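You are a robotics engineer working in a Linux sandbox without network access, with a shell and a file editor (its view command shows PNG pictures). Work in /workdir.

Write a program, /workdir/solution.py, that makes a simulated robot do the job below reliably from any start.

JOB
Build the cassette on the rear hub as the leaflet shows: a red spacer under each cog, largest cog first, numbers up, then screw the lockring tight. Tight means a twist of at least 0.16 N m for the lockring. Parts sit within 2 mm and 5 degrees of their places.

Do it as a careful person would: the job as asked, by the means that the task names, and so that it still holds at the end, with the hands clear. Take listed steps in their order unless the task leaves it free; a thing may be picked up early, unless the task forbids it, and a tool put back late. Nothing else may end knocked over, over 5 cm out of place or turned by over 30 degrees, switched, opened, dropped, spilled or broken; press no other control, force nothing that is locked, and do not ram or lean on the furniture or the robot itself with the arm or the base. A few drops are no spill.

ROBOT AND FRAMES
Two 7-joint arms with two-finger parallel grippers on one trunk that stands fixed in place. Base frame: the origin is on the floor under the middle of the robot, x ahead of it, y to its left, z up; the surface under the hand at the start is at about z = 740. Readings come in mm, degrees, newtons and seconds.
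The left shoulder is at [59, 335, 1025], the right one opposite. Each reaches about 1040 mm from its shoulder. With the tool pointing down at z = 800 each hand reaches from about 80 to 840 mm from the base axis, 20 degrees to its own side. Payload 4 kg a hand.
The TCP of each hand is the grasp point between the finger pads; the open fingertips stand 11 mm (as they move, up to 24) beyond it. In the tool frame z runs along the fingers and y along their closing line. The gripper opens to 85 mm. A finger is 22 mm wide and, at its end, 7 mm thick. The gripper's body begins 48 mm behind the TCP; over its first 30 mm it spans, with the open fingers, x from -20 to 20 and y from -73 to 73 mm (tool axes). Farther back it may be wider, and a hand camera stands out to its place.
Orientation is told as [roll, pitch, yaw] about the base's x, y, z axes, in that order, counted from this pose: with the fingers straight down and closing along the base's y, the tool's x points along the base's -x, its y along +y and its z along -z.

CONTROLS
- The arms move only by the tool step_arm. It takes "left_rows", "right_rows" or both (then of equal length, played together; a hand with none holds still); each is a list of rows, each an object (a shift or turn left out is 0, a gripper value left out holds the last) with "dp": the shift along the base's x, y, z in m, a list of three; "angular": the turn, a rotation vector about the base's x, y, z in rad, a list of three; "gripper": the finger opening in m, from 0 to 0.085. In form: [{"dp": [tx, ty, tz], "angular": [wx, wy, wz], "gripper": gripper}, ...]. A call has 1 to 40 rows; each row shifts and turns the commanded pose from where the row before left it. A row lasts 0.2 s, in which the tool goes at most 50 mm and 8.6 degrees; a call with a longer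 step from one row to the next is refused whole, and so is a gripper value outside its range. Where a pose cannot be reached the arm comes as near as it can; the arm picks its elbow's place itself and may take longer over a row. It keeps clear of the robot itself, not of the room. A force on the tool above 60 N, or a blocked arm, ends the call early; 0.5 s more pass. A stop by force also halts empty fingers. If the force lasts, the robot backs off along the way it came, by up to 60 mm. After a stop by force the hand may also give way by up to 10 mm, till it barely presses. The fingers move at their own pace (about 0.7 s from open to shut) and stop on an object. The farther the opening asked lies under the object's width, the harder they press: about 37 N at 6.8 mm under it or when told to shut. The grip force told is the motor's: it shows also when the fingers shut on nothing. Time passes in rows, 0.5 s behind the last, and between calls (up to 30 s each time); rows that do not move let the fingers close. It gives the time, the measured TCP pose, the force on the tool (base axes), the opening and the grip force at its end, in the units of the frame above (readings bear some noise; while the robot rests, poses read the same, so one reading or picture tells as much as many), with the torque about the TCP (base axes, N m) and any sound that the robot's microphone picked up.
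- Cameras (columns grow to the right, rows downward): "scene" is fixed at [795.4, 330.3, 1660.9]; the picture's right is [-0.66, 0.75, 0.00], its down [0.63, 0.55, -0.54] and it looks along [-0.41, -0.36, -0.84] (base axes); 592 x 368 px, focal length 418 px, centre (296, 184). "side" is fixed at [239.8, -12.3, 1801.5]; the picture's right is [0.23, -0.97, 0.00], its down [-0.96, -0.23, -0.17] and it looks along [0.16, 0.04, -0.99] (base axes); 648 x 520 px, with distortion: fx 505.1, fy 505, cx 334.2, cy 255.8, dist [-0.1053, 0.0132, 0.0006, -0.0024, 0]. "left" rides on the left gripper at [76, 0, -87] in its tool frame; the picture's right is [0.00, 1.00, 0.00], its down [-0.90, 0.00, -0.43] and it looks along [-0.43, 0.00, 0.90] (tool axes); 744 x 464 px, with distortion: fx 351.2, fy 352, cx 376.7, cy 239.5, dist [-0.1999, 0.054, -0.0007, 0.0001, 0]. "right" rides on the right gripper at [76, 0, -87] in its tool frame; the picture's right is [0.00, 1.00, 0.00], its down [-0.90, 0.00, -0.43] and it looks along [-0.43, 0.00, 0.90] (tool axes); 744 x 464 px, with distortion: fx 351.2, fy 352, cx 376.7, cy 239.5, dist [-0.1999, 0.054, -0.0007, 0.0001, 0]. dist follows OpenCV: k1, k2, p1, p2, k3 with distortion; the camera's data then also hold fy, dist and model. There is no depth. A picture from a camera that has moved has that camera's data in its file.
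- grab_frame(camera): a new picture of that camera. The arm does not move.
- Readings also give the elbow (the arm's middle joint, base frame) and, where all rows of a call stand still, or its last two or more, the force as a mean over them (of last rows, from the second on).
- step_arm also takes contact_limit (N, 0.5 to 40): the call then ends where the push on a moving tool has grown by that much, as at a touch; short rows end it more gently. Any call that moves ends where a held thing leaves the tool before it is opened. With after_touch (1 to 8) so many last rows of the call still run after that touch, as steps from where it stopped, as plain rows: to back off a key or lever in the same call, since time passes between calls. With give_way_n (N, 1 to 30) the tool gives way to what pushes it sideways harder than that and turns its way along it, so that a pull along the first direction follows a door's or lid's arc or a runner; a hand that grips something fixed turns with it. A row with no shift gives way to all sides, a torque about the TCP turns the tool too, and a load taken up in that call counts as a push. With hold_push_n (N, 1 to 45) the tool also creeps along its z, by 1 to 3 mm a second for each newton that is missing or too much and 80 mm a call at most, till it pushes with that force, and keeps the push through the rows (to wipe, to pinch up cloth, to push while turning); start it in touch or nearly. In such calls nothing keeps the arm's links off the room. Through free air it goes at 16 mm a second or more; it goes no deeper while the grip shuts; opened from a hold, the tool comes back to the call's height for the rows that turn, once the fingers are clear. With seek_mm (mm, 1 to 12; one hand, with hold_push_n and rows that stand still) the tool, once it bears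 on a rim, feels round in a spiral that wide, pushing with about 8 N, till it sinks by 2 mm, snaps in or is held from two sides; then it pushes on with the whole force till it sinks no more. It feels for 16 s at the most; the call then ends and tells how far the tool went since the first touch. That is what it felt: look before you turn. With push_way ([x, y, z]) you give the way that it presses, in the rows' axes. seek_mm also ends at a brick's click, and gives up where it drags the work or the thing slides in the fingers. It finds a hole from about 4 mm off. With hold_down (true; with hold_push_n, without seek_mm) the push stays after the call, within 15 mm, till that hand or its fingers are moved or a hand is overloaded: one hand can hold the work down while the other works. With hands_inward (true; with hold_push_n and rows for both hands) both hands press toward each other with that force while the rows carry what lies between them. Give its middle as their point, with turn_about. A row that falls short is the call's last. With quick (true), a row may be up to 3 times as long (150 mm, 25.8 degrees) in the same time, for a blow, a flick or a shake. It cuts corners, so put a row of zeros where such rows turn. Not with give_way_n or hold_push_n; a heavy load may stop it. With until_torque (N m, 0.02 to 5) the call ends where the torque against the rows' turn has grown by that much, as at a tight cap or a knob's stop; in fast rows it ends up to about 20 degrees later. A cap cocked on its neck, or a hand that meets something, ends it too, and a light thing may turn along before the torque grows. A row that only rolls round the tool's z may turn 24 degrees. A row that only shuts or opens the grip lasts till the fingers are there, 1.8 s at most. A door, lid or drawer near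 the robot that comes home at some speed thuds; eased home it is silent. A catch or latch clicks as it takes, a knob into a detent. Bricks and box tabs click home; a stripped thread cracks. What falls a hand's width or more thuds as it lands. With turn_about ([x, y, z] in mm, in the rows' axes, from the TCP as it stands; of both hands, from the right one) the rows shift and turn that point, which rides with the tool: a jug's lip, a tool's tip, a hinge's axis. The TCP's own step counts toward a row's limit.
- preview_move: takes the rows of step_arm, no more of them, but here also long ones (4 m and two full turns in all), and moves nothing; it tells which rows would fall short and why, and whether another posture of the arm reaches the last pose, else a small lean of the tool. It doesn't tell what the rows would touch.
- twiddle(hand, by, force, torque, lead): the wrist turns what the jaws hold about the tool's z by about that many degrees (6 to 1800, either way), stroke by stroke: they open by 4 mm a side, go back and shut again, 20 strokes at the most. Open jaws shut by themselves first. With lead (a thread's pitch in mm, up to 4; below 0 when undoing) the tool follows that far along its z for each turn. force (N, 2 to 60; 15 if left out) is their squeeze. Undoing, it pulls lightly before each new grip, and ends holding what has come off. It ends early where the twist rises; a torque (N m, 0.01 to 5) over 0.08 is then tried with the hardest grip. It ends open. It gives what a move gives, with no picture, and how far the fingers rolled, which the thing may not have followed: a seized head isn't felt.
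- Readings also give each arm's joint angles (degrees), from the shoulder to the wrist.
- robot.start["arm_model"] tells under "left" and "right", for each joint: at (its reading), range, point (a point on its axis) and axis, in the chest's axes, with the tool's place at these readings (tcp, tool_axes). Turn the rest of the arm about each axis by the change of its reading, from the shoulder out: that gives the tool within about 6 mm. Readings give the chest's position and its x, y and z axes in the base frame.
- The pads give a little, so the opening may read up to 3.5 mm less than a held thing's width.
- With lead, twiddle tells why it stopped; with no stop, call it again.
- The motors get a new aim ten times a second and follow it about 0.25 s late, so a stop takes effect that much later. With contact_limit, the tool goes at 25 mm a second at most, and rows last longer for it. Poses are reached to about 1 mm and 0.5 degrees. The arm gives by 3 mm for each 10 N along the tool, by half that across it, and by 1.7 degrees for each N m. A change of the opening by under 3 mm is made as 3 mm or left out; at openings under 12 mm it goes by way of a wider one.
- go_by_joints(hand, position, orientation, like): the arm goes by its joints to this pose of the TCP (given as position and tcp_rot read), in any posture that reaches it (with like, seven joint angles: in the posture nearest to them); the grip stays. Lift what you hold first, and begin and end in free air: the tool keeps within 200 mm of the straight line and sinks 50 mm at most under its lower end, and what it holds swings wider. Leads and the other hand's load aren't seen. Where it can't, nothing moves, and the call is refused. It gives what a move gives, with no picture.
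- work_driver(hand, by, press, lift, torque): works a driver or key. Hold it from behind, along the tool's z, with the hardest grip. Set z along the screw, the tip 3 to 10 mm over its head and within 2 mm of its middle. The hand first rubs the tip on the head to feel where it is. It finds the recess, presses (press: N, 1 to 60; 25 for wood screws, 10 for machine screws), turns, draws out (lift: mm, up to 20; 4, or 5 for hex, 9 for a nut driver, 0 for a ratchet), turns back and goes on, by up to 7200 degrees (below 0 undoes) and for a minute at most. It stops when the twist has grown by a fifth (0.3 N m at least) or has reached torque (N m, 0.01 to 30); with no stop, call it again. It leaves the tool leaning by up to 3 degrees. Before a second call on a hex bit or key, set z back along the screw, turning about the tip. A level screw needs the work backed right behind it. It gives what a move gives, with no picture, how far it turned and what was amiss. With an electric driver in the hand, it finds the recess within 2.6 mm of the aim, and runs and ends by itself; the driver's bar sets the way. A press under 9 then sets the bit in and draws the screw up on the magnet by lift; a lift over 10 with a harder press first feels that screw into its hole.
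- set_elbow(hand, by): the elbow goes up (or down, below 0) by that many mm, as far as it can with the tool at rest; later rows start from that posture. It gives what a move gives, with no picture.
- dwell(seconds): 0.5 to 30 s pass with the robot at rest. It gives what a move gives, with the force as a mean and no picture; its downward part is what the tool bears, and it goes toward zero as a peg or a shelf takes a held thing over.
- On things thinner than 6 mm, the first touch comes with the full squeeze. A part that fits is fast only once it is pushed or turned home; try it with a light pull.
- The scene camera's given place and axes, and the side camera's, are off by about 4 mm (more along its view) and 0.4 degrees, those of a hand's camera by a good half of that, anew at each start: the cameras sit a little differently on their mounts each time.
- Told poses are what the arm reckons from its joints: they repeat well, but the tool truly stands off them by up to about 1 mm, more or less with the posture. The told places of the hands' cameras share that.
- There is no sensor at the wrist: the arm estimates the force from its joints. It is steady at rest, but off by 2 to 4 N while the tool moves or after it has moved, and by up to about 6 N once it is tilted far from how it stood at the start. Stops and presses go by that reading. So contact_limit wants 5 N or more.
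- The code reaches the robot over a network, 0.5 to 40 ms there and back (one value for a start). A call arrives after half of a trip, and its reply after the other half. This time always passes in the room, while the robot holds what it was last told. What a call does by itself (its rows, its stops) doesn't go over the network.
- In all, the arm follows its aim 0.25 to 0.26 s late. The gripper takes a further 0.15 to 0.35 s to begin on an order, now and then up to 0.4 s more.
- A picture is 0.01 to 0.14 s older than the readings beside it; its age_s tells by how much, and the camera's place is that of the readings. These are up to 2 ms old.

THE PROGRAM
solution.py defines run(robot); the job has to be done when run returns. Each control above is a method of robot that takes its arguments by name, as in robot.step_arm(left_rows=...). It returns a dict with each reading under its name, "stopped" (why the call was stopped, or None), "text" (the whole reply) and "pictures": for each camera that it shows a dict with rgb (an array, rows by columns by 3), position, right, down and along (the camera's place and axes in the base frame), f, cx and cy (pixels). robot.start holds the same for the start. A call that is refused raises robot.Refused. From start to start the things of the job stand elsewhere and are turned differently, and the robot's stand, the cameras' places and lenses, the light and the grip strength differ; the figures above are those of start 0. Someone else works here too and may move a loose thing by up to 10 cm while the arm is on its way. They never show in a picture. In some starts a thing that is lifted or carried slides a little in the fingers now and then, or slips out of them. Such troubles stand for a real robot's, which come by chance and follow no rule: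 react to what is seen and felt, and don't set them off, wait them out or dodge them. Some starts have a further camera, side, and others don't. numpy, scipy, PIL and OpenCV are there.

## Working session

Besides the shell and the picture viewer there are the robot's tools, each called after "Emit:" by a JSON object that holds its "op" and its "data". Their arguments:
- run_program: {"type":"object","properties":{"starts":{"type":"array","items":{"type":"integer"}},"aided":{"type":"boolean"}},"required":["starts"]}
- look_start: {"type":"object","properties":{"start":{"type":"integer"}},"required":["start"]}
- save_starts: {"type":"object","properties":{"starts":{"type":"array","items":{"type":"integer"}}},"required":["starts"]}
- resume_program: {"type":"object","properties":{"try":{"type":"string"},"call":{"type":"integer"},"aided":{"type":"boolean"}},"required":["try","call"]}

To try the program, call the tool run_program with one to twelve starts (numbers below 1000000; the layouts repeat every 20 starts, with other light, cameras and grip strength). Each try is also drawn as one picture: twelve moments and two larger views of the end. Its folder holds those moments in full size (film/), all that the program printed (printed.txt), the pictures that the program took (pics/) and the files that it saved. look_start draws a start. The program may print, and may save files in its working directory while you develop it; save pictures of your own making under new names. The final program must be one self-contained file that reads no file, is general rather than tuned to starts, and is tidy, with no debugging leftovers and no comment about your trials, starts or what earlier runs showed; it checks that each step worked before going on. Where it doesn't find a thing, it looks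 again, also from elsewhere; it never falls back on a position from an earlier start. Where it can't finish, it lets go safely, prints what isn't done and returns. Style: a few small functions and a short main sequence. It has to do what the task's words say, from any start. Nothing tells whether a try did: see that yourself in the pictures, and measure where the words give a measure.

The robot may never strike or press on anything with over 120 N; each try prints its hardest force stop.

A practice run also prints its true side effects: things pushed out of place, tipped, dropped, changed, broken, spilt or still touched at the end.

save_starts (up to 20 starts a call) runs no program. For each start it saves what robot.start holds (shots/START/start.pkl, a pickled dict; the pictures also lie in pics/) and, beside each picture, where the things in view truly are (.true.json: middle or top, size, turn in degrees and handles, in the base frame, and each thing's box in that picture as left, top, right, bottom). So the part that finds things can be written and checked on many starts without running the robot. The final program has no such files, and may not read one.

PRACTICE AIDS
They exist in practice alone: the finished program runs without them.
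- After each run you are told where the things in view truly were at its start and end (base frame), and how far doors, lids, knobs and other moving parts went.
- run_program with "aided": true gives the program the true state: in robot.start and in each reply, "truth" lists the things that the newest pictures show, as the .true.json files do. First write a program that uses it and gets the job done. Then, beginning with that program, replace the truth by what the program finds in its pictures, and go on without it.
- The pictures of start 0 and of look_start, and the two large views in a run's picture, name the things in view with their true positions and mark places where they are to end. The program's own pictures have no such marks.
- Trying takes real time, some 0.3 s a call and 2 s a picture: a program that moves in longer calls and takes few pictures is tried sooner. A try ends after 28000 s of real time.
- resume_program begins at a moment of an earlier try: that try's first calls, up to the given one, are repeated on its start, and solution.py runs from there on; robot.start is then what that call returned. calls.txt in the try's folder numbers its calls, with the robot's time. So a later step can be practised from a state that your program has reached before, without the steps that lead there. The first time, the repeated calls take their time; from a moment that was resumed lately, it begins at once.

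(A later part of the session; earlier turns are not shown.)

```bash
cd /workdir && cat build.sh && cat dev.py && wc -l src/*.py && cat src/g_steps.py
```

```text
#!/bin/bash
# usage: build.sh [dev tail]
cd /workdir; cat src/[a-z]_*.py $1 > solution.py; python -c "import ast;ast.parse(open('solution.py').read())"; wc -l solution.py


# ======== dev
import time, pickle, builtins
SPENT = {}; LOG = open('log.txt', 'w'); TRUTH = []; CLOCK = [0]; NPIC = [0]; T0 = time.time()
def describe(x):
    if isinstance(x, np.ndarray) and x.shape == (4, 4):
        return '%s/%s' % (np.round(x[:3, 3], 1).tolist(), np.round(Rotation.from_matrix(x[:3, :3]).as_euler('xyz', degrees=True), 1).tolist())
    if isinstance(x, (np.ndarray, float, np.floating)):
        return np.round(np.array(x, float), 2).tolist()
    return x
def note(*a):
    extra = []
    if a[0] in ('examine',) and TRUTH:
        t = min(TRUTH, key=lambda t: np.linalg.norm(np.array(t['centre']) - a[2][:3, 3])); extra = ['TRUE', t['name'][:9], t['centre'], t['yaw'], t['tilt']]
    builtins.print('%5.0f p%d' % (CLOCK[0], NPIC[0]), *[describe(x) for x in a], *extra, file=LOG, flush=True)
def print(*a):
    note('##', *a)
    if not str(a[0]).startswith('on the hub'): builtins.print('%5.0f' % CLOCK[0], *[str(x)[:150] for x in a], flush=True)
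class Spy:
    def __init__(s, r): s.r = r; s.start = r.start; s.Refused = r.Refused
    def __getattr__(s, n):
        def f(**k):
            t0 = time.time(); o = getattr(s.r, n)(**k); SPENT[n] = SPENT.get(n, 0) + time.time() - t0
            if n == 'grab_frame': NPIC[0] += 1
            if 'clock' in o: CLOCK[0] = o['clock']
            if o.get('truth'):
                t = o['truth']; TRUTH[:] = t.get('things', t) if isinstance(t, dict) else t
            if n == 'preview_move' and 'fall short' in o['text']: note('preview', o['text'][:200].replace('\n', ' '))
            return o
        return f
_run = run
def run(robot):
    _run(Spy(robot)); builtins.print('sim %.0f s, real %.0f s, %d pictures' % (CLOCK[0], time.time() - T0, NPIC[0]), {k: round(v) for k, v in SPENT.items()})
   68 src/a_head.py
   57 src/b_shapes.py
  134 src/c_vision.py
  145 src/d_hand.py
  209 src/e_find.py
  122 src/f_grasp.py
  337 src/g_steps.py
 1072 total
# ---------------------------------------------------------------- picking up

def examine(bench, part):
    """Measure a loose part from two sides close by, and look for a cog's number."""
    hand, tool, width, _ = plan_grasp(bench, part, bench.hands)
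    height = max(hand.hub[2, 3] + 45 - part.pose[2, 3], 80)
    aside = 60 if tool[2, 0] > .25 else -76
    roll = np.clip(hand.lean_and_roll(tool)[1], 30, 330)
    hand.travel(hand.down_at(part.pose[:3, 3] + UP * height, roll, shift(aside)), WIDE_OPEN)
    pictures = [hand.look()]
    hand.travel(tool @ shift(z=-55), width + 7)
    pictures.append(hand.look())
    pose, match = fit(pictures, part, [part.pose, *shift(*part.pose[:3, 3]) @ lying_ways(part)], reach=5)
    level, level_match = fit(pictures, part, shift(*pose[:3, 3]) @ heading(pose[:, 0]), LYING_LEVEL)
    if tilt_of(pose) < 3 or (level_match > match - .1 and not part.teeth):
        pose = level
    note('examine', part.name, pose, match, [float(edge_match(p, part, pose[None])[0]) for p in pictures])
    numbered = [read_number(picture, part, pose) for picture in pictures if part.teeth]
    numbered = [found for found in numbered if found is not None]
    if match < (.5 if numbered else .65):
        part.doubted.append(part.pose)
        raise Trouble('it is not where it was seen')
    part.pose, part.keyed = (numbered[-1], True) if numbered else (pose, not part.teeth)


def wedge(hand, tool):
    """Take a cog that is wider than the open jaws: push them onto its rim, against its peg."""
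    ahead = heading(tool[:, 0])[:3, 0]
    hand.travel(shift(*-7 * ahead) @ tool @ shift(z=-45), WIDE_OPEN)
    hand.feel(shift(*3 * UP - 7 * ahead) @ tool)
    hand.move(shift(*3 * UP - ahead) @ tool, step=2)
    pushed = shift(*17 * ahead - 5 * UP) @ tool
    hand.play(hand.rows([pushed], 2) + [{}])
    back = (hand.pose - pushed)[:3, 3] - .5 * ahead
    hand.play([{'dp': (back / 5000).tolist()}] * 5 + [{}] * 2)
    return hand.reading('finger_gap') > WIDE_OPEN + .7


def clasp(hand, tool, width, on_mat):
    """Feel down to a grasp, right to the mat for a part that lies there, and shut the jaws."""
    hand.travel(tool @ shift(z=-45), width + 7)
    hand.feel(shift(z=4) @ tool)
    hand.feel(shift(z=-8 * on_mat) @ tool, 1.5, 5)
    if (hand.pose - tool)[2, 3] > 3.5:
        return False
    hand.grip(width - 11)
    return abs(hand.reading('finger_gap') - width) < 3.5


def pick(bench, part):
    """Examine the part, take it and lift it."""
    examine(bench, part)
    hand, tool, width, on_mat = plan_grasp(bench, part, [bench.hand])
    part.tried.append(tool)
    holds = wedge(hand, tool) if width > WIDE_OPEN else clasp(hand, tool, width, on_mat)
    note('picked', hand.pose @ TOOL_DOWN, hand.reading('finger_gap'), hand.reading('contact_force'))
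    if not holds:
        hand.grip(width + 7)
        raise Trouble('the grasp missed')
    hand.load = np.linalg.inv(hand.pose) @ part.pose
    hand.move(shift(z=8) @ hand.pose, step=4)
    hand.rise()


def let_go(hand):
    """Release the held part, drawing the jaws off one that is wedged in them, and go up."""
    hand.load = None
    if hand.reading('finger_gap') > WIDE_OPEN:
        back = -1.5e-3 * heading(hand.pose[:, 0])[:3, 0]
        hand.play([{'dp': back.tolist()}] * 11, contact_limit=40)
    hand.grip(hand.reading('finger_gap') + 7)
    hand.move(shift(z=10) @ hand.pose, step=10)
    hand.rise()


def turn_over(bench, part):
    """Pass the held part to the other hand, which takes it from its other face."""
    giver, taker = bench.hand, bench.hands[bench.hand is bench.hands[0]]
    meeting = turn('x', -90 * giver.sign) @ TOOL_DOWN
    meeting = shift(470, 0, 1060) @ turn('z', np.degrees((meeting @ giver.load)[0, 2]) / 2 * giver.sign) @ meeting
    giver.move(meeting @ shift(z=-100))
    face = meeting @ giver.load @ shift(z=-part.thickness) @ turn('y', 180)
    held = giver.reading('finger_gap')

    def fingertips(tool, width):
        return apply(np.linalg.inv(face) @ tool,
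                     np.array([[0, side * (width / 2 + 4), finger_reach(width)] for side in (-1, 1)]))

    def merit(grasp):
        tool, width, lean = grasp
        apart = np.linalg.norm(fingertips(tool, width)[:, None] - fingertips(meeting, held), axis=-1)
        return (min(apart.min(), 35) - abs(lean) / 8
                + tool[:3, 0] @ [-2, 0, 3] + 30 * tool[1, 2] * giver.sign)

    how = (2.5, 'pinched') if part.too_wide else (grip_depth(bench, part), 'across')
    tool, width, _ = max(grasps(part, face, *how), key=merit)
    note('meeting', meeting, tool, face)
    taker.move(tool @ shift(z=-100), width + 12)
    giver.move(meeting)
    taker.move(tool @ shift(z=-30))
    taker.feel(tool, 2)
    taker.grip(width - 11)
    note('taken', taker.pose, giver.pose, taker.reading('finger_gap'), taker.reading('contact_force'))
    if abs(taker.reading('finger_gap') - width) < 3.5:
        taker.load, giver.load, bench.hand = np.linalg.inv(taker.pose) @ face, None, taker
    empty = giver if bench.hand is taker else taker
    empty.grip(empty.reading('finger_gap') + 12)
    empty.move(empty.pose @ shift(z=-100), step=20)
    empty.park()
    bench.hand.move(bench.hand.down_at(bench.hub[:3, 3] + UP * 90, 180 - 145 * bench.hand.sign))
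    see_load(bench.hand, part)


def fetch(bench, part):
    """Get the part into a hand, number up."""
    pick(bench, part)
    if not part.keyed:
        see_load(bench.hand, part)
    if not part.keyed:
        turn_over(bench, part)
    if not part.keyed:
        raise Trouble('its number does not show')


def set_down(bench, part):
    """If the part is still held, put it back where it was taken."""
    hand = bench.hand
    if hand.load is not None:
        with suppress(Trouble):
            hand.travel(part.tried[-1] @ shift(z=-45))
            hand.feel(part.tried[-1], 2)
        with suppress(Trouble):
            hand.feel(shift(z=TABLE_Z - hand.pose[2, 3]) @ hand.pose, 2, 5)
        let_go(hand)


# ---------------------------------------------------------------- putting on

def see_load(hand, part):
    """Measure how the part sits in the fingers, where it may have slid; gives the picture."""
    picture, tool = hand.look(), hand.pose
    pivot = shift(*hand.load[:3, 3])
    guesses = [tool @ shift(x, 0, z) @ pivot @ turn('y', pitch) @ np.linalg.inv(pivot) @ hand.load
               for x, z, pitch in product((0, -6, 6), (0, -6, 6), (0, -14, 14, -30, 30))]
    pose, match = fit([picture], part, [guess @ spin for guess in guesses for spin in part.spins])
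    note('load', np.linalg.inv(tool @ hand.load) @ pose, match)
    if match < .5:
        raise Trouble('it is not seen in the fingers')
    numbered = read_number(picture, part, pose) if part.teeth else None
    hand.load = np.linalg.inv(tool) @ (pose if numbered is None else numbered)
    part.keyed |= numbered is not None
    return picture


def over_hub(hand, part, height, aside=(0, 0)):
    """The tool pose that holds the part square over the hub, its lower face at that height."""
    return hand.hub @ shift(*aside, height + part.thickness) @ np.linalg.inv(hand.load)


def line_up(hand, part):
    """Bring the held part over the axle and correct by the camera till the two are in line."""
    height = 40 if part.look == 'dark' else .5
    hand.travel(over_hub(hand, part, max(height, 25)))
    for _ in range(3):
        hand.feel(over_hub(hand, part, height))
        hub = see_cap(see_load(hand, part), hand.hub)
        hand.hub = hand.hub if hub is None else hub
        error = np.linalg.inv(hand.pose) @ over_hub(hand, part, height)
        if np.linalg.norm(error[:3, 3]) < 2.5 and np.trace(error[:3, :3]) > 2.997:
            return
        hand.feel(over_hub(hand, part, height + 8))


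def slide_on(bench, part):
    """Lower the part onto the splines; where it bears on their ends, feel for the way in."""
    hand, room = bench.hand, SPLINE_TOP - bench.seat(part)
    gap = hand.reading('finger_gap')

    def held():
        return np.linalg.inv(hand.hub) @ hand.pose @ hand.load

    def depth():
        return SPLINE_TOP + part.thickness - held()[2, 3]

    def fingers_down():
        return lowest(hand.pose, hand_blocks(gap)) < hand.hub[2, 3] + bench.top_cog(part) + 1.2

    def lower(aside=(0, 0)):
        for height in (3.5, 2.3, 1.3):
            hand.feel(over_hub(hand, part, SPLINE_TOP + height, aside), 2, 6)
        note('aim', held())
        push = 12 if part.teeth and not part.too_wide else 8
        hand.feel(over_hub(hand, part, SPLINE_TOP - min(room + 2.5, 7), aside), 1, push)

    def is_on():
        note('depth', depth(), hand.reading('contact_force'), 'tips', lowest(hand.pose, hand_blocks(gap)) - hand.hub[2, 3] - bench.top_cog(part))
        if depth() < 4.5:
            see_load(hand, part)
            note('seen', depth(), held())
        will_drop_on = fingers_down() and np.hypot(*held()[:2, 3]) < 1.1
        return (depth() > 1.3 or will_drop_on) and tilt_of(held()) < 4

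    lower()
    bore_free = part.look != 'dark' and gap > part.radius
    for aside in [(0, 0), *spokes(5)[:, :2] * .9 * part.too_wide, (0, 0)] * bore_free:
        if is_on():
            break
        if not (part.too_wide or fingers_down()):
            hand.play([{}] * 2, hold_push_n=8, seek_mm=2, push_way=[0, 0, -1])
            note('sought', hand.reply['stopped'])
            if is_on():
                break
        lower(aside)
    if depth() > 4.5:
        hand.feel(shift(z=min(0, depth() - room)) @ hand.pose, 2, 8)
    note('down', depth(), held())


def press_top(hand, opening, force):
    """Press the fingertips down on both sides of the axle; gives the height that they reach."""
    above = hand.hub @ shift(z=finger_reach(opening) + 10) @ TOOL_DOWN
    hand.travel(above @ shift(z=-10), opening)
    hand.grip(opening)
    hand.feel(above @ shift(z=10 - SPLINE_SEAT), 2, force)
    height = hand.pose[2, 3] - finger_reach(opening) - hand.hub[2, 3]
    note('pressed', height, hand.reading('contact_force'))
    hand.grip(opening + 15)
    hand.rise()
    return height


def looks_seated(bench, part):
    """Whether the camera shows the part level at its place; notes its pose if it shows it at all."""
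    hand = bench.upright_hand()
    hand.travel(hand.hub @ shift(z=45) @ TOOL_DOWN, WIDE_OPEN)
    picture = hand.look()
    hub = see_cap(picture, hand.hub)
    seat = (hand.hub if hub is None else hub) @ shift(z=bench.seat(part) + part.thickness)
    pose, match = fit([picture], part, seat, (.3, .3, 4, 3, 3), 2)
    pose = read_number(picture, part, pose) if part.teeth else pose
    note('seated', None if pose is None else np.linalg.inv(seat) @ pose, match)
    part.pose = pose if match > .45 else None
    if part.pose is None:
        return False
    error = np.linalg.inv(seat) @ pose
    return np.linalg.norm(error[:3, 3]) < 2.2 and np.trace(error[:3, :3]) > 2.99


def is_seated(bench, part, released):
    """Look whether the part lies at its place; if it should and does not, press it down."""
    if looks_seated(bench, part):
        return True
    if part.pose is None and not released:
        return False
    top = press_top(bench.hand, 28 if part.look == 'dark' else 36.5, 12)
    return abs(top + .2 - bench.seat(part) - part.thickness) < 1.2 or looks_seated(bench, part)


def put_on(bench, part):
    """Take one part to its place on the hub; after a mishap, find it again and start over."""
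    for _ in range(8):
        survey(bench)
        released = False
        try:
            fetch(bench, part)
            line_up(bench.hand, part)
            slide_on(bench, part)
            released = True
            let_go(bench.hand)
        except (Trouble, bench.robot.Refused) as trouble:
            print(f'{part.name}: {trouble}')
            set_down(bench, part)
        if is_seated(bench, part, released):
            part.pose = bench.hub @ shift(z=bench.seat(part) + part.thickness)
            bench.loose.remove(part)
            bench.built.append(part)
            note('## on the hub:', part.name)
            return
    raise Trouble(f'the {part.name} could not be put on')


# ---------------------------------------------------------------- tightening

def surround(hand, height):
    """Bring the open fingertips down round the lockring, to a height over the splines' ends."""
    tool = hand.down_at(hand.hub[:3, 3] + UP * (SPLINE_TOP + height + finger_reach(40)), 180)
    hand.travel(tool @ shift(z=-10), 55)
    hand.feel(tool, 2)


def screw(hand, height, degrees):
    surround(hand, height)
    hand.reply = hand.robot.twiddle(hand=hand.side, by=degrees, force=60, torque=.35, lead=1.0)
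    note('twiddle', hand.reply['stopped'], hand.pose @ TOOL_DOWN, hand.reading('finger_gap'))


def twist_borne(hand):
    """Grip the lockring hard and turn on by small steps; gives the mean twist that it bears."""
    surround(hand, 1.7)
    hand.grip(0)
    twists = []
    for _ in range(12):
        hand.play([{'angular': [0, 0, -np.radians(1.5)]}] * 2)
        twists.append(hand.reading('ft_torque')[2])
    note('twists', np.mean(twists[2:]), np.array(twists), hand.reading('grip_force'))
    hand.grip(55)
    return np.mean(twists[2:])


def tighten(bench):
    """Screw the lockring on till it is down and tight twice running, with a full turn between."""
    hand, was_tight = bench.upright_hand(), False
    screw(hand, 4, 1080)
    for _ in range(8):
        screw(hand, 2, 400)
        tight = press_top(hand, 28, 6) < SPLINE_TOP + 7.2 and twist_borne(hand) > TIGHT_TWIST
        if tight and was_tight:
            return
        was_tight = tight
    raise Trouble('the lockring does not come tight')


def run(robot):
    bench = Bench(robot)
    try:
        find_hub(bench)
        take_stock(bench)
        while bench.loose:
            put_on(bench, bench.loose[0])
        tighten(bench)
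        print('The cassette is built and the lockring is tight.')
    except (Trouble, robot.Refused) as trouble:
        print(f'Not done, as {trouble}:', *(f'{part.name},' for part in bench.loose), 'tightening.')
    for hand in bench.hands:
        with suppress(Trouble, robot.Refused):
            hand.grip(WIDE_OPEN)
            hand.park()
```

```bash
cd /workdir && cat src/a_head.py src/b_shapes.py src/c_vision.py src/d_hand.py
```

```text
"""Build a bicycle cassette on the rear hub: eight spacers, eight cogs and the lockring.

Lengths are in mm, angles in degrees, and poses are 4 x 4 matrices in the base frame.
A part's frame lies in the middle of its upper face; a cog's number is on its -x side.
"""
from collections import namedtuple
from contextlib import suppress
from itertools import chain, product

import cv2
import numpy as np
from scipy.optimize import least_squares
from scipy.spatial.transform import Rotation

TABLE_Z = 744.0           # top of the kit's mat, roughly; measured once the hub is found
TOOTH_COUNTS = (21, 19, 17, 16, 15, 14, 13, 12)
# Heights on the hub, from the end of its axle.
CAP_TOP, SPLINE_TOP, SPLINE_SEAT, STAND_FOOT = -4.3, -6.0, -42.0, -150.0
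SPACER_THICKNESS = 2.62
WIDE_OPEN = 85.0
WEDGE_OFFSET = 20.0       # how far off its middle the jaws wedge a cog that is wider than they open
PEG_HEIGHT = 18.0         # of a cog's upper face over the mat while it sits on its peg
DEEP_GRIP = 8.5           # how far the fingertips go past a rim where there is room for them
TIGHT_TWIST = 0.18        # N m, with a margin over the 0.16 asked for
BORE_RADIUS = 16.85
LYING_LEVEL = (8, 8, 8, .01, .01)       # slack of a fit that keeps a part from tilting
UP = np.array([0.0, 0.0, 1.0])


class Trouble(Exception):
    """A step did not work."""


# ---------------------------------------------------------------- poses

def frame(position=(0, 0, 0), axes=np.eye(3)):
    pose = np.eye(4)
    pose[:3, :3], pose[:3, 3] = axes, position
    return pose


def shift(x=0.0, y=0.0, z=0.0):
    return frame((x, y, z))


def turn(order, *angles):
    return frame(axes=Rotation.from_euler(order, np.squeeze(angles), degrees=True).as_matrix())


def heading(way):
    """The level frame whose x runs along a direction."""
    return turn('z', np.degrees(np.arctan2(way[1], way[0])))


def apply(pose, points):
    """Points of a frame (or of a stack of frames) in the parent frame."""
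    return points @ np.swapaxes(pose[..., :3, :3], -1, -2) + pose[..., None, :3, 3]


def tilt_of(pose):
    return np.degrees(np.arccos(np.minimum(np.abs(pose[..., 2, 2]), 1)))


def spokes(count):
    angles = np.arange(count) * 2 * np.pi / count
    return np.column_stack([np.cos(angles), np.sin(angles), np.zeros(count)])


# ---------------------------------------------------------------- the parts

def circle(radius, side, wall=0.0, z=0.0, count=48):
    """Edge rows (point, normal away from the material, depth of the wall below it)."""
    out = spokes(count)
    return np.column_stack([out * radius + UP * z, out * side, np.full(count, wall)])


def cog_edges(teeth, pitch_radius):
    """Edge rows of a cog for a half-inch chain with a bore of nine splines."""
    half = np.array([[2.2, -3.25, -.57, .82], [3.55, -1.65, -.9, .44], [4.5, .5, -.93, .37]])
    gullet = np.vstack([half, half * [-1, 1, -1, 1], [0, -3.9, 0, 1]])
    rows = np.zeros((len(gullet), 7))
    rows[:, [0, 1, 3, 4]] = gullet * [1, -1, 1, -1] - [0, pitch_radius, 0, 0]

    def around(rows, count, phase=0.0):
        turns = [turn('z', (k + phase) * 360 / count)[:3, :3] for k in range(count)]
        return np.vstack([np.column_stack([rows[:, :3] @ t.T, rows[:, 3:6] @ t.T, rows[:, 6]])
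                          for t in turns])

    tip = np.array([[0, -pitch_radius - 2.5, 0, 0, -1, 0, 0]])
    return np.vstack([around(rows, teeth), around(tip, teeth, .5), circle(BORE_RADIUS, -1)])


class Part:
    """A ring-shaped part: its looks, its size, and where it was last seen."""

    def __init__(self, name, look, edges, radius, band, thickness, teeth=0):
        self.name, self.look, self.edges = name, look, edges
        self.radius, self.band, self.thickness, self.teeth = radius, band, thickness, teeth
        self.spins = [turn('z', k * 120 / teeth) for k in (0, -1, 1)] if teeth else [np.eye(4)]
        self.too_wide = 2 * radius > WIDE_OPEN
        self.pose, self.keyed = None, False       # keyed: its number was seen
        self.tried, self.doubted = [], []         # grasps tried, places where it was not


def cog(teeth):
    pitch_radius = 6.35 / np.sin(np.pi / teeth)
    return Part(f'{teeth}T cog', 'bright', cog_edges(teeth, pitch_radius), pitch_radius + 2,
                (17.1, pitch_radius - 4.1), 1.8, teeth)


def spacer(number):
    edges = np.vstack([circle(20.5, 1, 2.6), circle(17.4, -1, 2.6)])
    return Part(f'spacer {number}', 'red', edges, 20.5, (17.4, 20.5), SPACER_THICKNESS)


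def lockring():
    edges = np.vstack([circle(20.2, 1, 3.8), circle(11.1, -1, 8, count=24)])
    return Part('lockring', 'dark', edges, 20, (10.6, 20), 10)


def axle_cap():
    edges = np.vstack([circle(8.3, 1, 1.65), circle(4.7, -1, -3.4)])
    return Part('hub', 'bright', edges, 8.5, (5, 8.5), 3)


# ---------------------------------------------------------------- seeing

class Picture:
    """A camera picture, with maps that are high on metal, red, dark, green and blue things."""

    def __init__(self, shot, mount_error=np.eye(4)):
        axes = np.column_stack([shot['right'], shot['down'], shot['along']])
        self.told = frame(shot['position'], axes)
        self.pose = self.told @ mount_error
        self.focal = np.array([shot['f'], shot.get('fy', shot['f'])])
        self.centre = np.array([shot['cx'], shot['cy']])
        self.dist = shot.get('dist', np.zeros(5))
        rgb = cv2.GaussianBlur(shot['rgb'].astype(np.float32), (0, 0), .6)
        r, g, b = np.log(rgb + .4 * np.median(rgb)).transpose(2, 0, 1)
        self.maps = {'bright': (r + 2 * b) / 3, 'red': r - g, 'dark': r + 1.5 * b - 3 * g,
                     'green': g - np.maximum(r, b), 'blue': b - (r + g) / 2}

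    def pixels(self, points):
        local = (points - self.pose[:3, 3]) @ self.pose[:3, :3]
        x, y = np.moveaxis(local[..., :2] / np.maximum(local[..., 2:], 1), -1, 0)
        k1, k2, p1, p2, k3 = self.dist
        r2 = np.minimum(x * x + y * y, 2.5)
        radial = 1 + r2 * (k1 + r2 * (k2 + r2 * k3))
        bent = [x * radial + 2 * p1 * x * y + p2 * (r2 + 2 * x * x),
                y * radial + 2 * p2 * x * y + p1 * (r2 + 2 * y * y)]
        return np.stack(bent, -1) * self.focal + self.centre

    def read(self, look, pixels):
        """A map's values at some pixels; outside the picture it goes on as at the border."""
        table = pixels.reshape(-1, pixels.shape[-2], 2).astype(np.float32)
        values = [cv2.remap(self.maps[look], table[i:i + 30000], None, cv2.INTER_LINEAR,
                            borderMode=cv2.BORDER_REPLICATE) for i in range(0, len(table), 30000)]
        return np.vstack(values).reshape(pixels.shape[:-1])

    def plan_view(self, look, middle, half, cell):
        """The map as seen from straight above on a level square, and that square's points."""
        steps = np.arange(-half, half + cell / 2, cell)
        grid = np.stack(np.meshgrid(steps, steps, 0, indexing='ij'), -1)[:, :, 0] + middle
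        pixels = self.pixels(grid)
        inside = ((pixels > 0) & (pixels < self.maps[look].shape[::-1])).all(-1)
        return np.where(inside, self.read(look, pixels), np.median(self.maps[look])), grid


def ring_spots(picture, part, middle, half, count):
    """The places near a point that look most like a ring of the part's colour and size."""
    cell = part.band[0] / 11
    view, grid = picture.plan_view(part.look, middle, half + 1.3 * part.radius, cell)
    band = cv2.dilate(view, np.ones((3, 3)))
    radii = np.array([np.mean(part.band), .5 * part.band[0], 1.3 * part.radius]) / cell
    score = 0
    for way in spokes(16)[:, :2]:
        on, inside, outside = (np.roll(layer, -np.round(way * radius).astype(int), (0, 1))
                               for layer, radius in zip((band, view, view), radii))
        score = score + np.tanh(3 * (on - inside)) + np.tanh(3 * (on - outside))
    score = cv2.GaussianBlur(score, (0, 0), 1)
    peaks = (score == cv2.dilate(score, np.ones((9, 9))))
    peaks &= np.abs(grid - middle).max(-1) <= half
    return grid[peaks][np.argsort(-score[peaks])[:count]]


def edge_steps(picture, part, poses, reach):
    """For each pose and edge point: how sharply the map falls across it, at 13 offsets."""
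    points = apply(poses, part.edges[:, :3])
    normals = apply(poses, part.edges[:, 3:6]) - poses[:, None, :3, 3]
    axis = poses[:, None, :3, 2]
    sight = points - picture.pose[:3, 3]
    wall_shows = (sight * normals).sum(-1) * (sight * axis).sum(-1) > 0
    points = points - axis * (wall_shows * part.edges[:, 6])[..., None]
    here = picture.pixels(points)
    per_mm = picture.pixels(points + normals) - here
    pixel = np.linalg.norm(sight, axis=-1).mean() / picture.focal[0]
    offsets = np.linspace(-4 / 3, 4 / 3, 17) * max(reach, 2.5 * pixel)
    values = picture.read(part.look, here[:, :, None] + per_mm[:, :, None] * offsets[:, None])
    across = np.cross(np.cross(axis, normals), sight)
    across /= np.linalg.norm(across, axis=-1, keepdims=True)
    return values[..., :-4] - values[..., 4:], offsets[2:-2], points, normals, across


def fit(pictures, part, guesses, slack=(8, 8, 8, 25, 25), reach=4.0):
    """Draw each guessed pose onto the part's edges; gives the best pose and its match (0 to 1).

    slack tells how far the guesses may be off: along x, y, z and about x, y.
    """
    poses = start = np.array(guesses).reshape(-1, 4, 4)
    poses, swell = poses.copy(), np.zeros((len(poses), 1))
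    spin_slack = 30 if part.teeth else .1
    stiffness = np.diag(np.r_[slack[:3], np.radians([*slack[3:], spin_slack]), 1] ** -2.0)
    for stage in (1, 1, .8, .6, .5, .4, .3, .25, .2, .2, .2):
        turned = Rotation.from_matrix(poses[:, :3, :3] @ start[:, :3, :3].transpose(0, 2, 1))
        drift = np.hstack([(poses - start)[:, :3, 3], turned.as_rotvec(), swell])
        matrix, pull = stiffness, -drift @ stiffness
        for picture in pictures:
            steps, offsets, points, normals, across = edge_steps(picture, part, poses, reach * stage)
            sharp = np.maximum(steps, 1e-4) ** 3 * np.exp(-(offsets / offsets[-1]) ** 2)
            found = sharp @ offsets / sharp.sum(-1) - swell
            weight = np.clip(steps.max(-1) / .25, 0, 1) ** 2 / (1 + (2.5 * found / offsets[-1]) ** 2)
            weight *= 8 / offsets[-1] ** 2
            slope = (across * normals).sum(-1, keepdims=True)
            rows = np.dstack([across, np.cross(points - poses[:, None, :3, 3], across), slope])
            matrix = matrix + np.einsum('sni,sn,snj->sij', rows, weight, rows, optimize=True)
            pull = pull + np.einsum('sni,sn->si', rows, weight * found * slope[..., 0])
        step = np.linalg.solve(matrix, pull[..., None])[..., 0]
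        poses[:, :3, :3] = Rotation.from_rotvec(step[:, 3:6]).as_matrix() @ poses[:, :3, :3]
        poses[:, :3, 3] += step[:, :3]
        swell = swell + step[:, 6:]
    match = np.mean([edge_match(picture, part, poses) for picture in pictures], 0)
    best = np.argmax(match - tilt_of(poses) / 400)
    return poses[best], match[best]


def edge_match(picture, part, poses):
    steps = edge_steps(picture, part, poses, 1.2)[0]
    own = steps[..., 5:8].max(-1) - .5 * np.maximum(steps[..., [0, -1]].max(-1), 0)
    return np.clip(own / .12, 0, 1).mean(-1)


def read_number(picture, part, pose):
    """A cog's pose turned by whole teeth to where its number is, or None if none shows."""
    height = min(6.8, .8 * (part.band[1] - part.band[0]) - .45)
    text = np.zeros((40, 140), np.uint8)
    for left, letter in zip((30, 56, 87), f'{part.teeth}T'):
        cv2.putText(text, letter, (left, 34), cv2.FONT_HERSHEY_SIMPLEX, 1.35, 255, 4)
    cell = height / 32
    blur = np.linalg.norm(pose[:3, 3] - picture.pose[:3, 3]) / picture.focal[0] / cell
    text = -cv2.GaussianBlur(text.astype(np.float32), (0, 0), max(blur, 2))[8:34, 14:126]
    down, right = np.mgrid[-17:17, -62:62] * cell
    patch = np.stack([.1 - np.mean(part.band) - down, -right, 0 * down], -1)
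    poses = [pose @ turn('z', k * 360 / part.teeth) for k in range(part.teeth)]
    scores = [cv2.matchTemplate(picture.read('bright', picture.pixels(apply(p, patch))), text,
                                cv2.TM_CCOEFF_NORMED).max() for p in poses]
    note('number', part.name, np.sort(scores)[-2:], np.argmax(scores))
    return poses[np.argmax(scores)] if max(scores) > .76 else None


# ---------------------------------------------------------------- the hands

TOOL_DOWN = turn('y', 180)
ARM_REACH, WRIST_TO_TCP = 715.0, 310.0


def finger_reach(opening):
    """How far the fingertips stand beyond the TCP; they swing forward as they shut."""
    return .89 * np.sqrt(57.15 ** 2 - (min(opening, WIDE_OPEN) / 2 - 4.9) ** 2) - 27.3


class Hand:
    """One arm with its gripper and camera."""

    def __init__(self, robot, side):
        self.robot, self.side, self.reply = robot, side, robot.start
        self.sign = 1 if side == 'left' else -1
        self.shoulder = np.add(robot.start['chest position'],
                               robot.start['arm_model'][side]['point'][1])
        self.mount_error = np.eye(4)
        self.hub = None          # the end of the axle, as this arm reckons it
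        self.load = None         # pose of the held part in the tool frame

    def reading(self, name):
        return self.reply[f'{self.side}_{name}']

    @property
    def pose(self):
        return shift(*self.reading('position')) @ turn('xyz', self.reading('tcp_rot')) @ TOOL_DOWN

    def look(self):
        shot = self.robot.grab_frame(camera=self.side)['pictures'][self.side]
        return Picture(shot, self.mount_error)

    def stretch(self, pose):
        return np.linalg.norm(pose[:3, 3] - WRIST_TO_TCP * pose[:3, 2] - self.shoulder)

    def bearing(self, point):
        return np.degrees(np.arctan2(*(point[:2] - self.shoulder[:2])[::-1]))

    def lean_and_roll(self, pose):
        """The tool's lean as a rotation vector, and its roll (0 to 360) from the wrist's stop."""
        axis = np.cross(UP, -pose[:3, 2])
        lean = axis / max(np.linalg.norm(axis), 1e-9) * np.arccos(np.clip(-pose[2, 2], -1, 1))
        level = Rotation.from_rotvec(-lean).as_matrix() @ (pose @ TOOL_DOWN)[:3, :3]
        yaw = np.degrees(np.arctan2(level[1, 0], level[0, 0]))
        return lean, (yaw - self.bearing(pose[:3, 3])) % 360

    def leaning(self, pose, offset=np.eye(4)):
        """A pose with an offset, tipped toward the shoulder as far as the reach demands."""
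        way = self.bearing(pose[:3, 3])
        for lean in range(0, 40, 2):
            tipped = frame(pose[:3, 3], (turn('zyz', -way, -lean, way) @ pose)[:3, :3]) @ offset
            if self.stretch(tipped) < ARM_REACH:
                break
        return tipped

    def down_at(self, point, roll, offset=np.eye(4)):
        return self.leaning(shift(*point) @ turn('z', roll + self.bearing(point)) @ TOOL_DOWN, offset)

    def above(self, pose):
        """A pose drawn back along the fingers to above everything on the bench."""
        return self.leaning(pose @ shift(z=min(0, (self.hub[2, 3] + 45 - pose[2, 3]) / pose[2, 2])))

    def rows(self, goals, step, turn_step=7.5):
        """Rows from the present pose through the goals, round the way that the wrist can go."""
        rows, start = [], self.pose
        lean, roll = self.lean_and_roll(start)
        roll += 360 * round((180 - self.sign * self.reading('joint angles')[6] - roll) / 360)
        for goal in goals:
            new_lean, new_roll = self.lean_and_roll(goal)
            if abs((new_roll - roll + 180) % 360 - 180) < 20:
                new_roll += 360 * round((roll - new_roll) / 360)
            yaws = roll + self.bearing(start[:3, 3]), new_roll + self.bearing(goal[:3, 3])
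            way = goal[:3, 3] - start[:3, 3]
            angle = abs(yaws[1] - yaws[0]) + np.degrees(np.linalg.norm(new_lean - lean))
            count = int(max(np.linalg.norm(way) / step, angle / turn_step)) + 1
            turns = (Rotation.from_rotvec(np.linspace(lean, new_lean, count + 1))
                     * Rotation.from_rotvec(np.outer(np.radians(np.linspace(*yaws, count + 1)), UP)))
            rows += [{'dp': (way / count / 1000).tolist(), 'angular': w.tolist()}
                     for w in (turns[1:] * turns[:-1].inv()).as_rotvec()]
            start, lean, roll = goal, new_lean, new_roll
        return rows

    def play(self, rows, **options):
        """Play rows; tells whether a touch ended them early."""
        for first in range(0, len(rows), 40):
            self.reply = self.robot.step_arm(**{f'{self.side}_rows': rows[first:first + 40]},
                                             **options)
            stopped = self.reply['stopped']
            if not stopped:
                continue
            if 'left the tool' in stopped and self.load is not None:
                self.load = None
                raise Trouble('it slipped out of the fingers')
            if 'left the tool' not in stopped and not options:
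                raise Trouble(stopped)
            return 'left the tool' not in stopped
        return False

    def can_reach(self, goals):
        rows = self.rows(goals, 150, 30)[:40]
        return 'fall short' not in self.robot.preview_move(**{f'{self.side}_rows': rows})['text']

    def move(self, goal, opening=None, step=None):
        for _ in range(3):
            rows = self.rows([goal], step or (45 if self.load is None else 25))
            if opening is not None:
                rows[0]['gripper'] = min(opening, WIDE_OPEN) / 1000
            self.play(rows + [{}])
            if np.linalg.norm((self.pose - goal)[:3, 3]) < 6:
                return
        raise Trouble(f'the {self.side} hand fell short of its goal')

    def feel(self, goal, step=4.0, force=8.0):
        """Move slowly toward a pose; tells whether something was touched on the way."""
        return self.play(self.rows([goal], step, 4), contact_limit=force)

    def grip(self, opening):
        """Open or shut the jaws, going on where rubbing fingertips end the call early."""
        for _ in range(3):
            self.play([{'gripper': float(np.clip(opening, 0, WIDE_OPEN)) / 1000}, {}, {}])
            if not self.reply['stopped']:
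                return

    def rise(self):
        if self.pose[2, 3] < self.hub[2, 3] + 40:
            self.move(self.above(self.pose))

    def travel(self, goal, opening=None):
        """Go to a pose over the top of things, unless it is close by."""
        ahead = np.linalg.inv(self.pose) @ goal
        if np.hypot(*ahead[:2, 3]) > 15 or np.trace(ahead[:3, :3]) < 2.96:
            self.rise()
            if goal[2, 3] < self.hub[2, 3] + 40:
                self.move(self.above(goal), opening)
        self.move(goal, opening)

    def park(self):
        place = self.hub[:3, 3] + [-130, 380 * self.sign, 170]
        if np.linalg.norm(self.pose[:3, 3] - place) > 30:
            with suppress(Trouble):
                self.travel(self.down_at(place, np.clip(self.lean_and_roll(self.pose)[1], 40, 320)))
```

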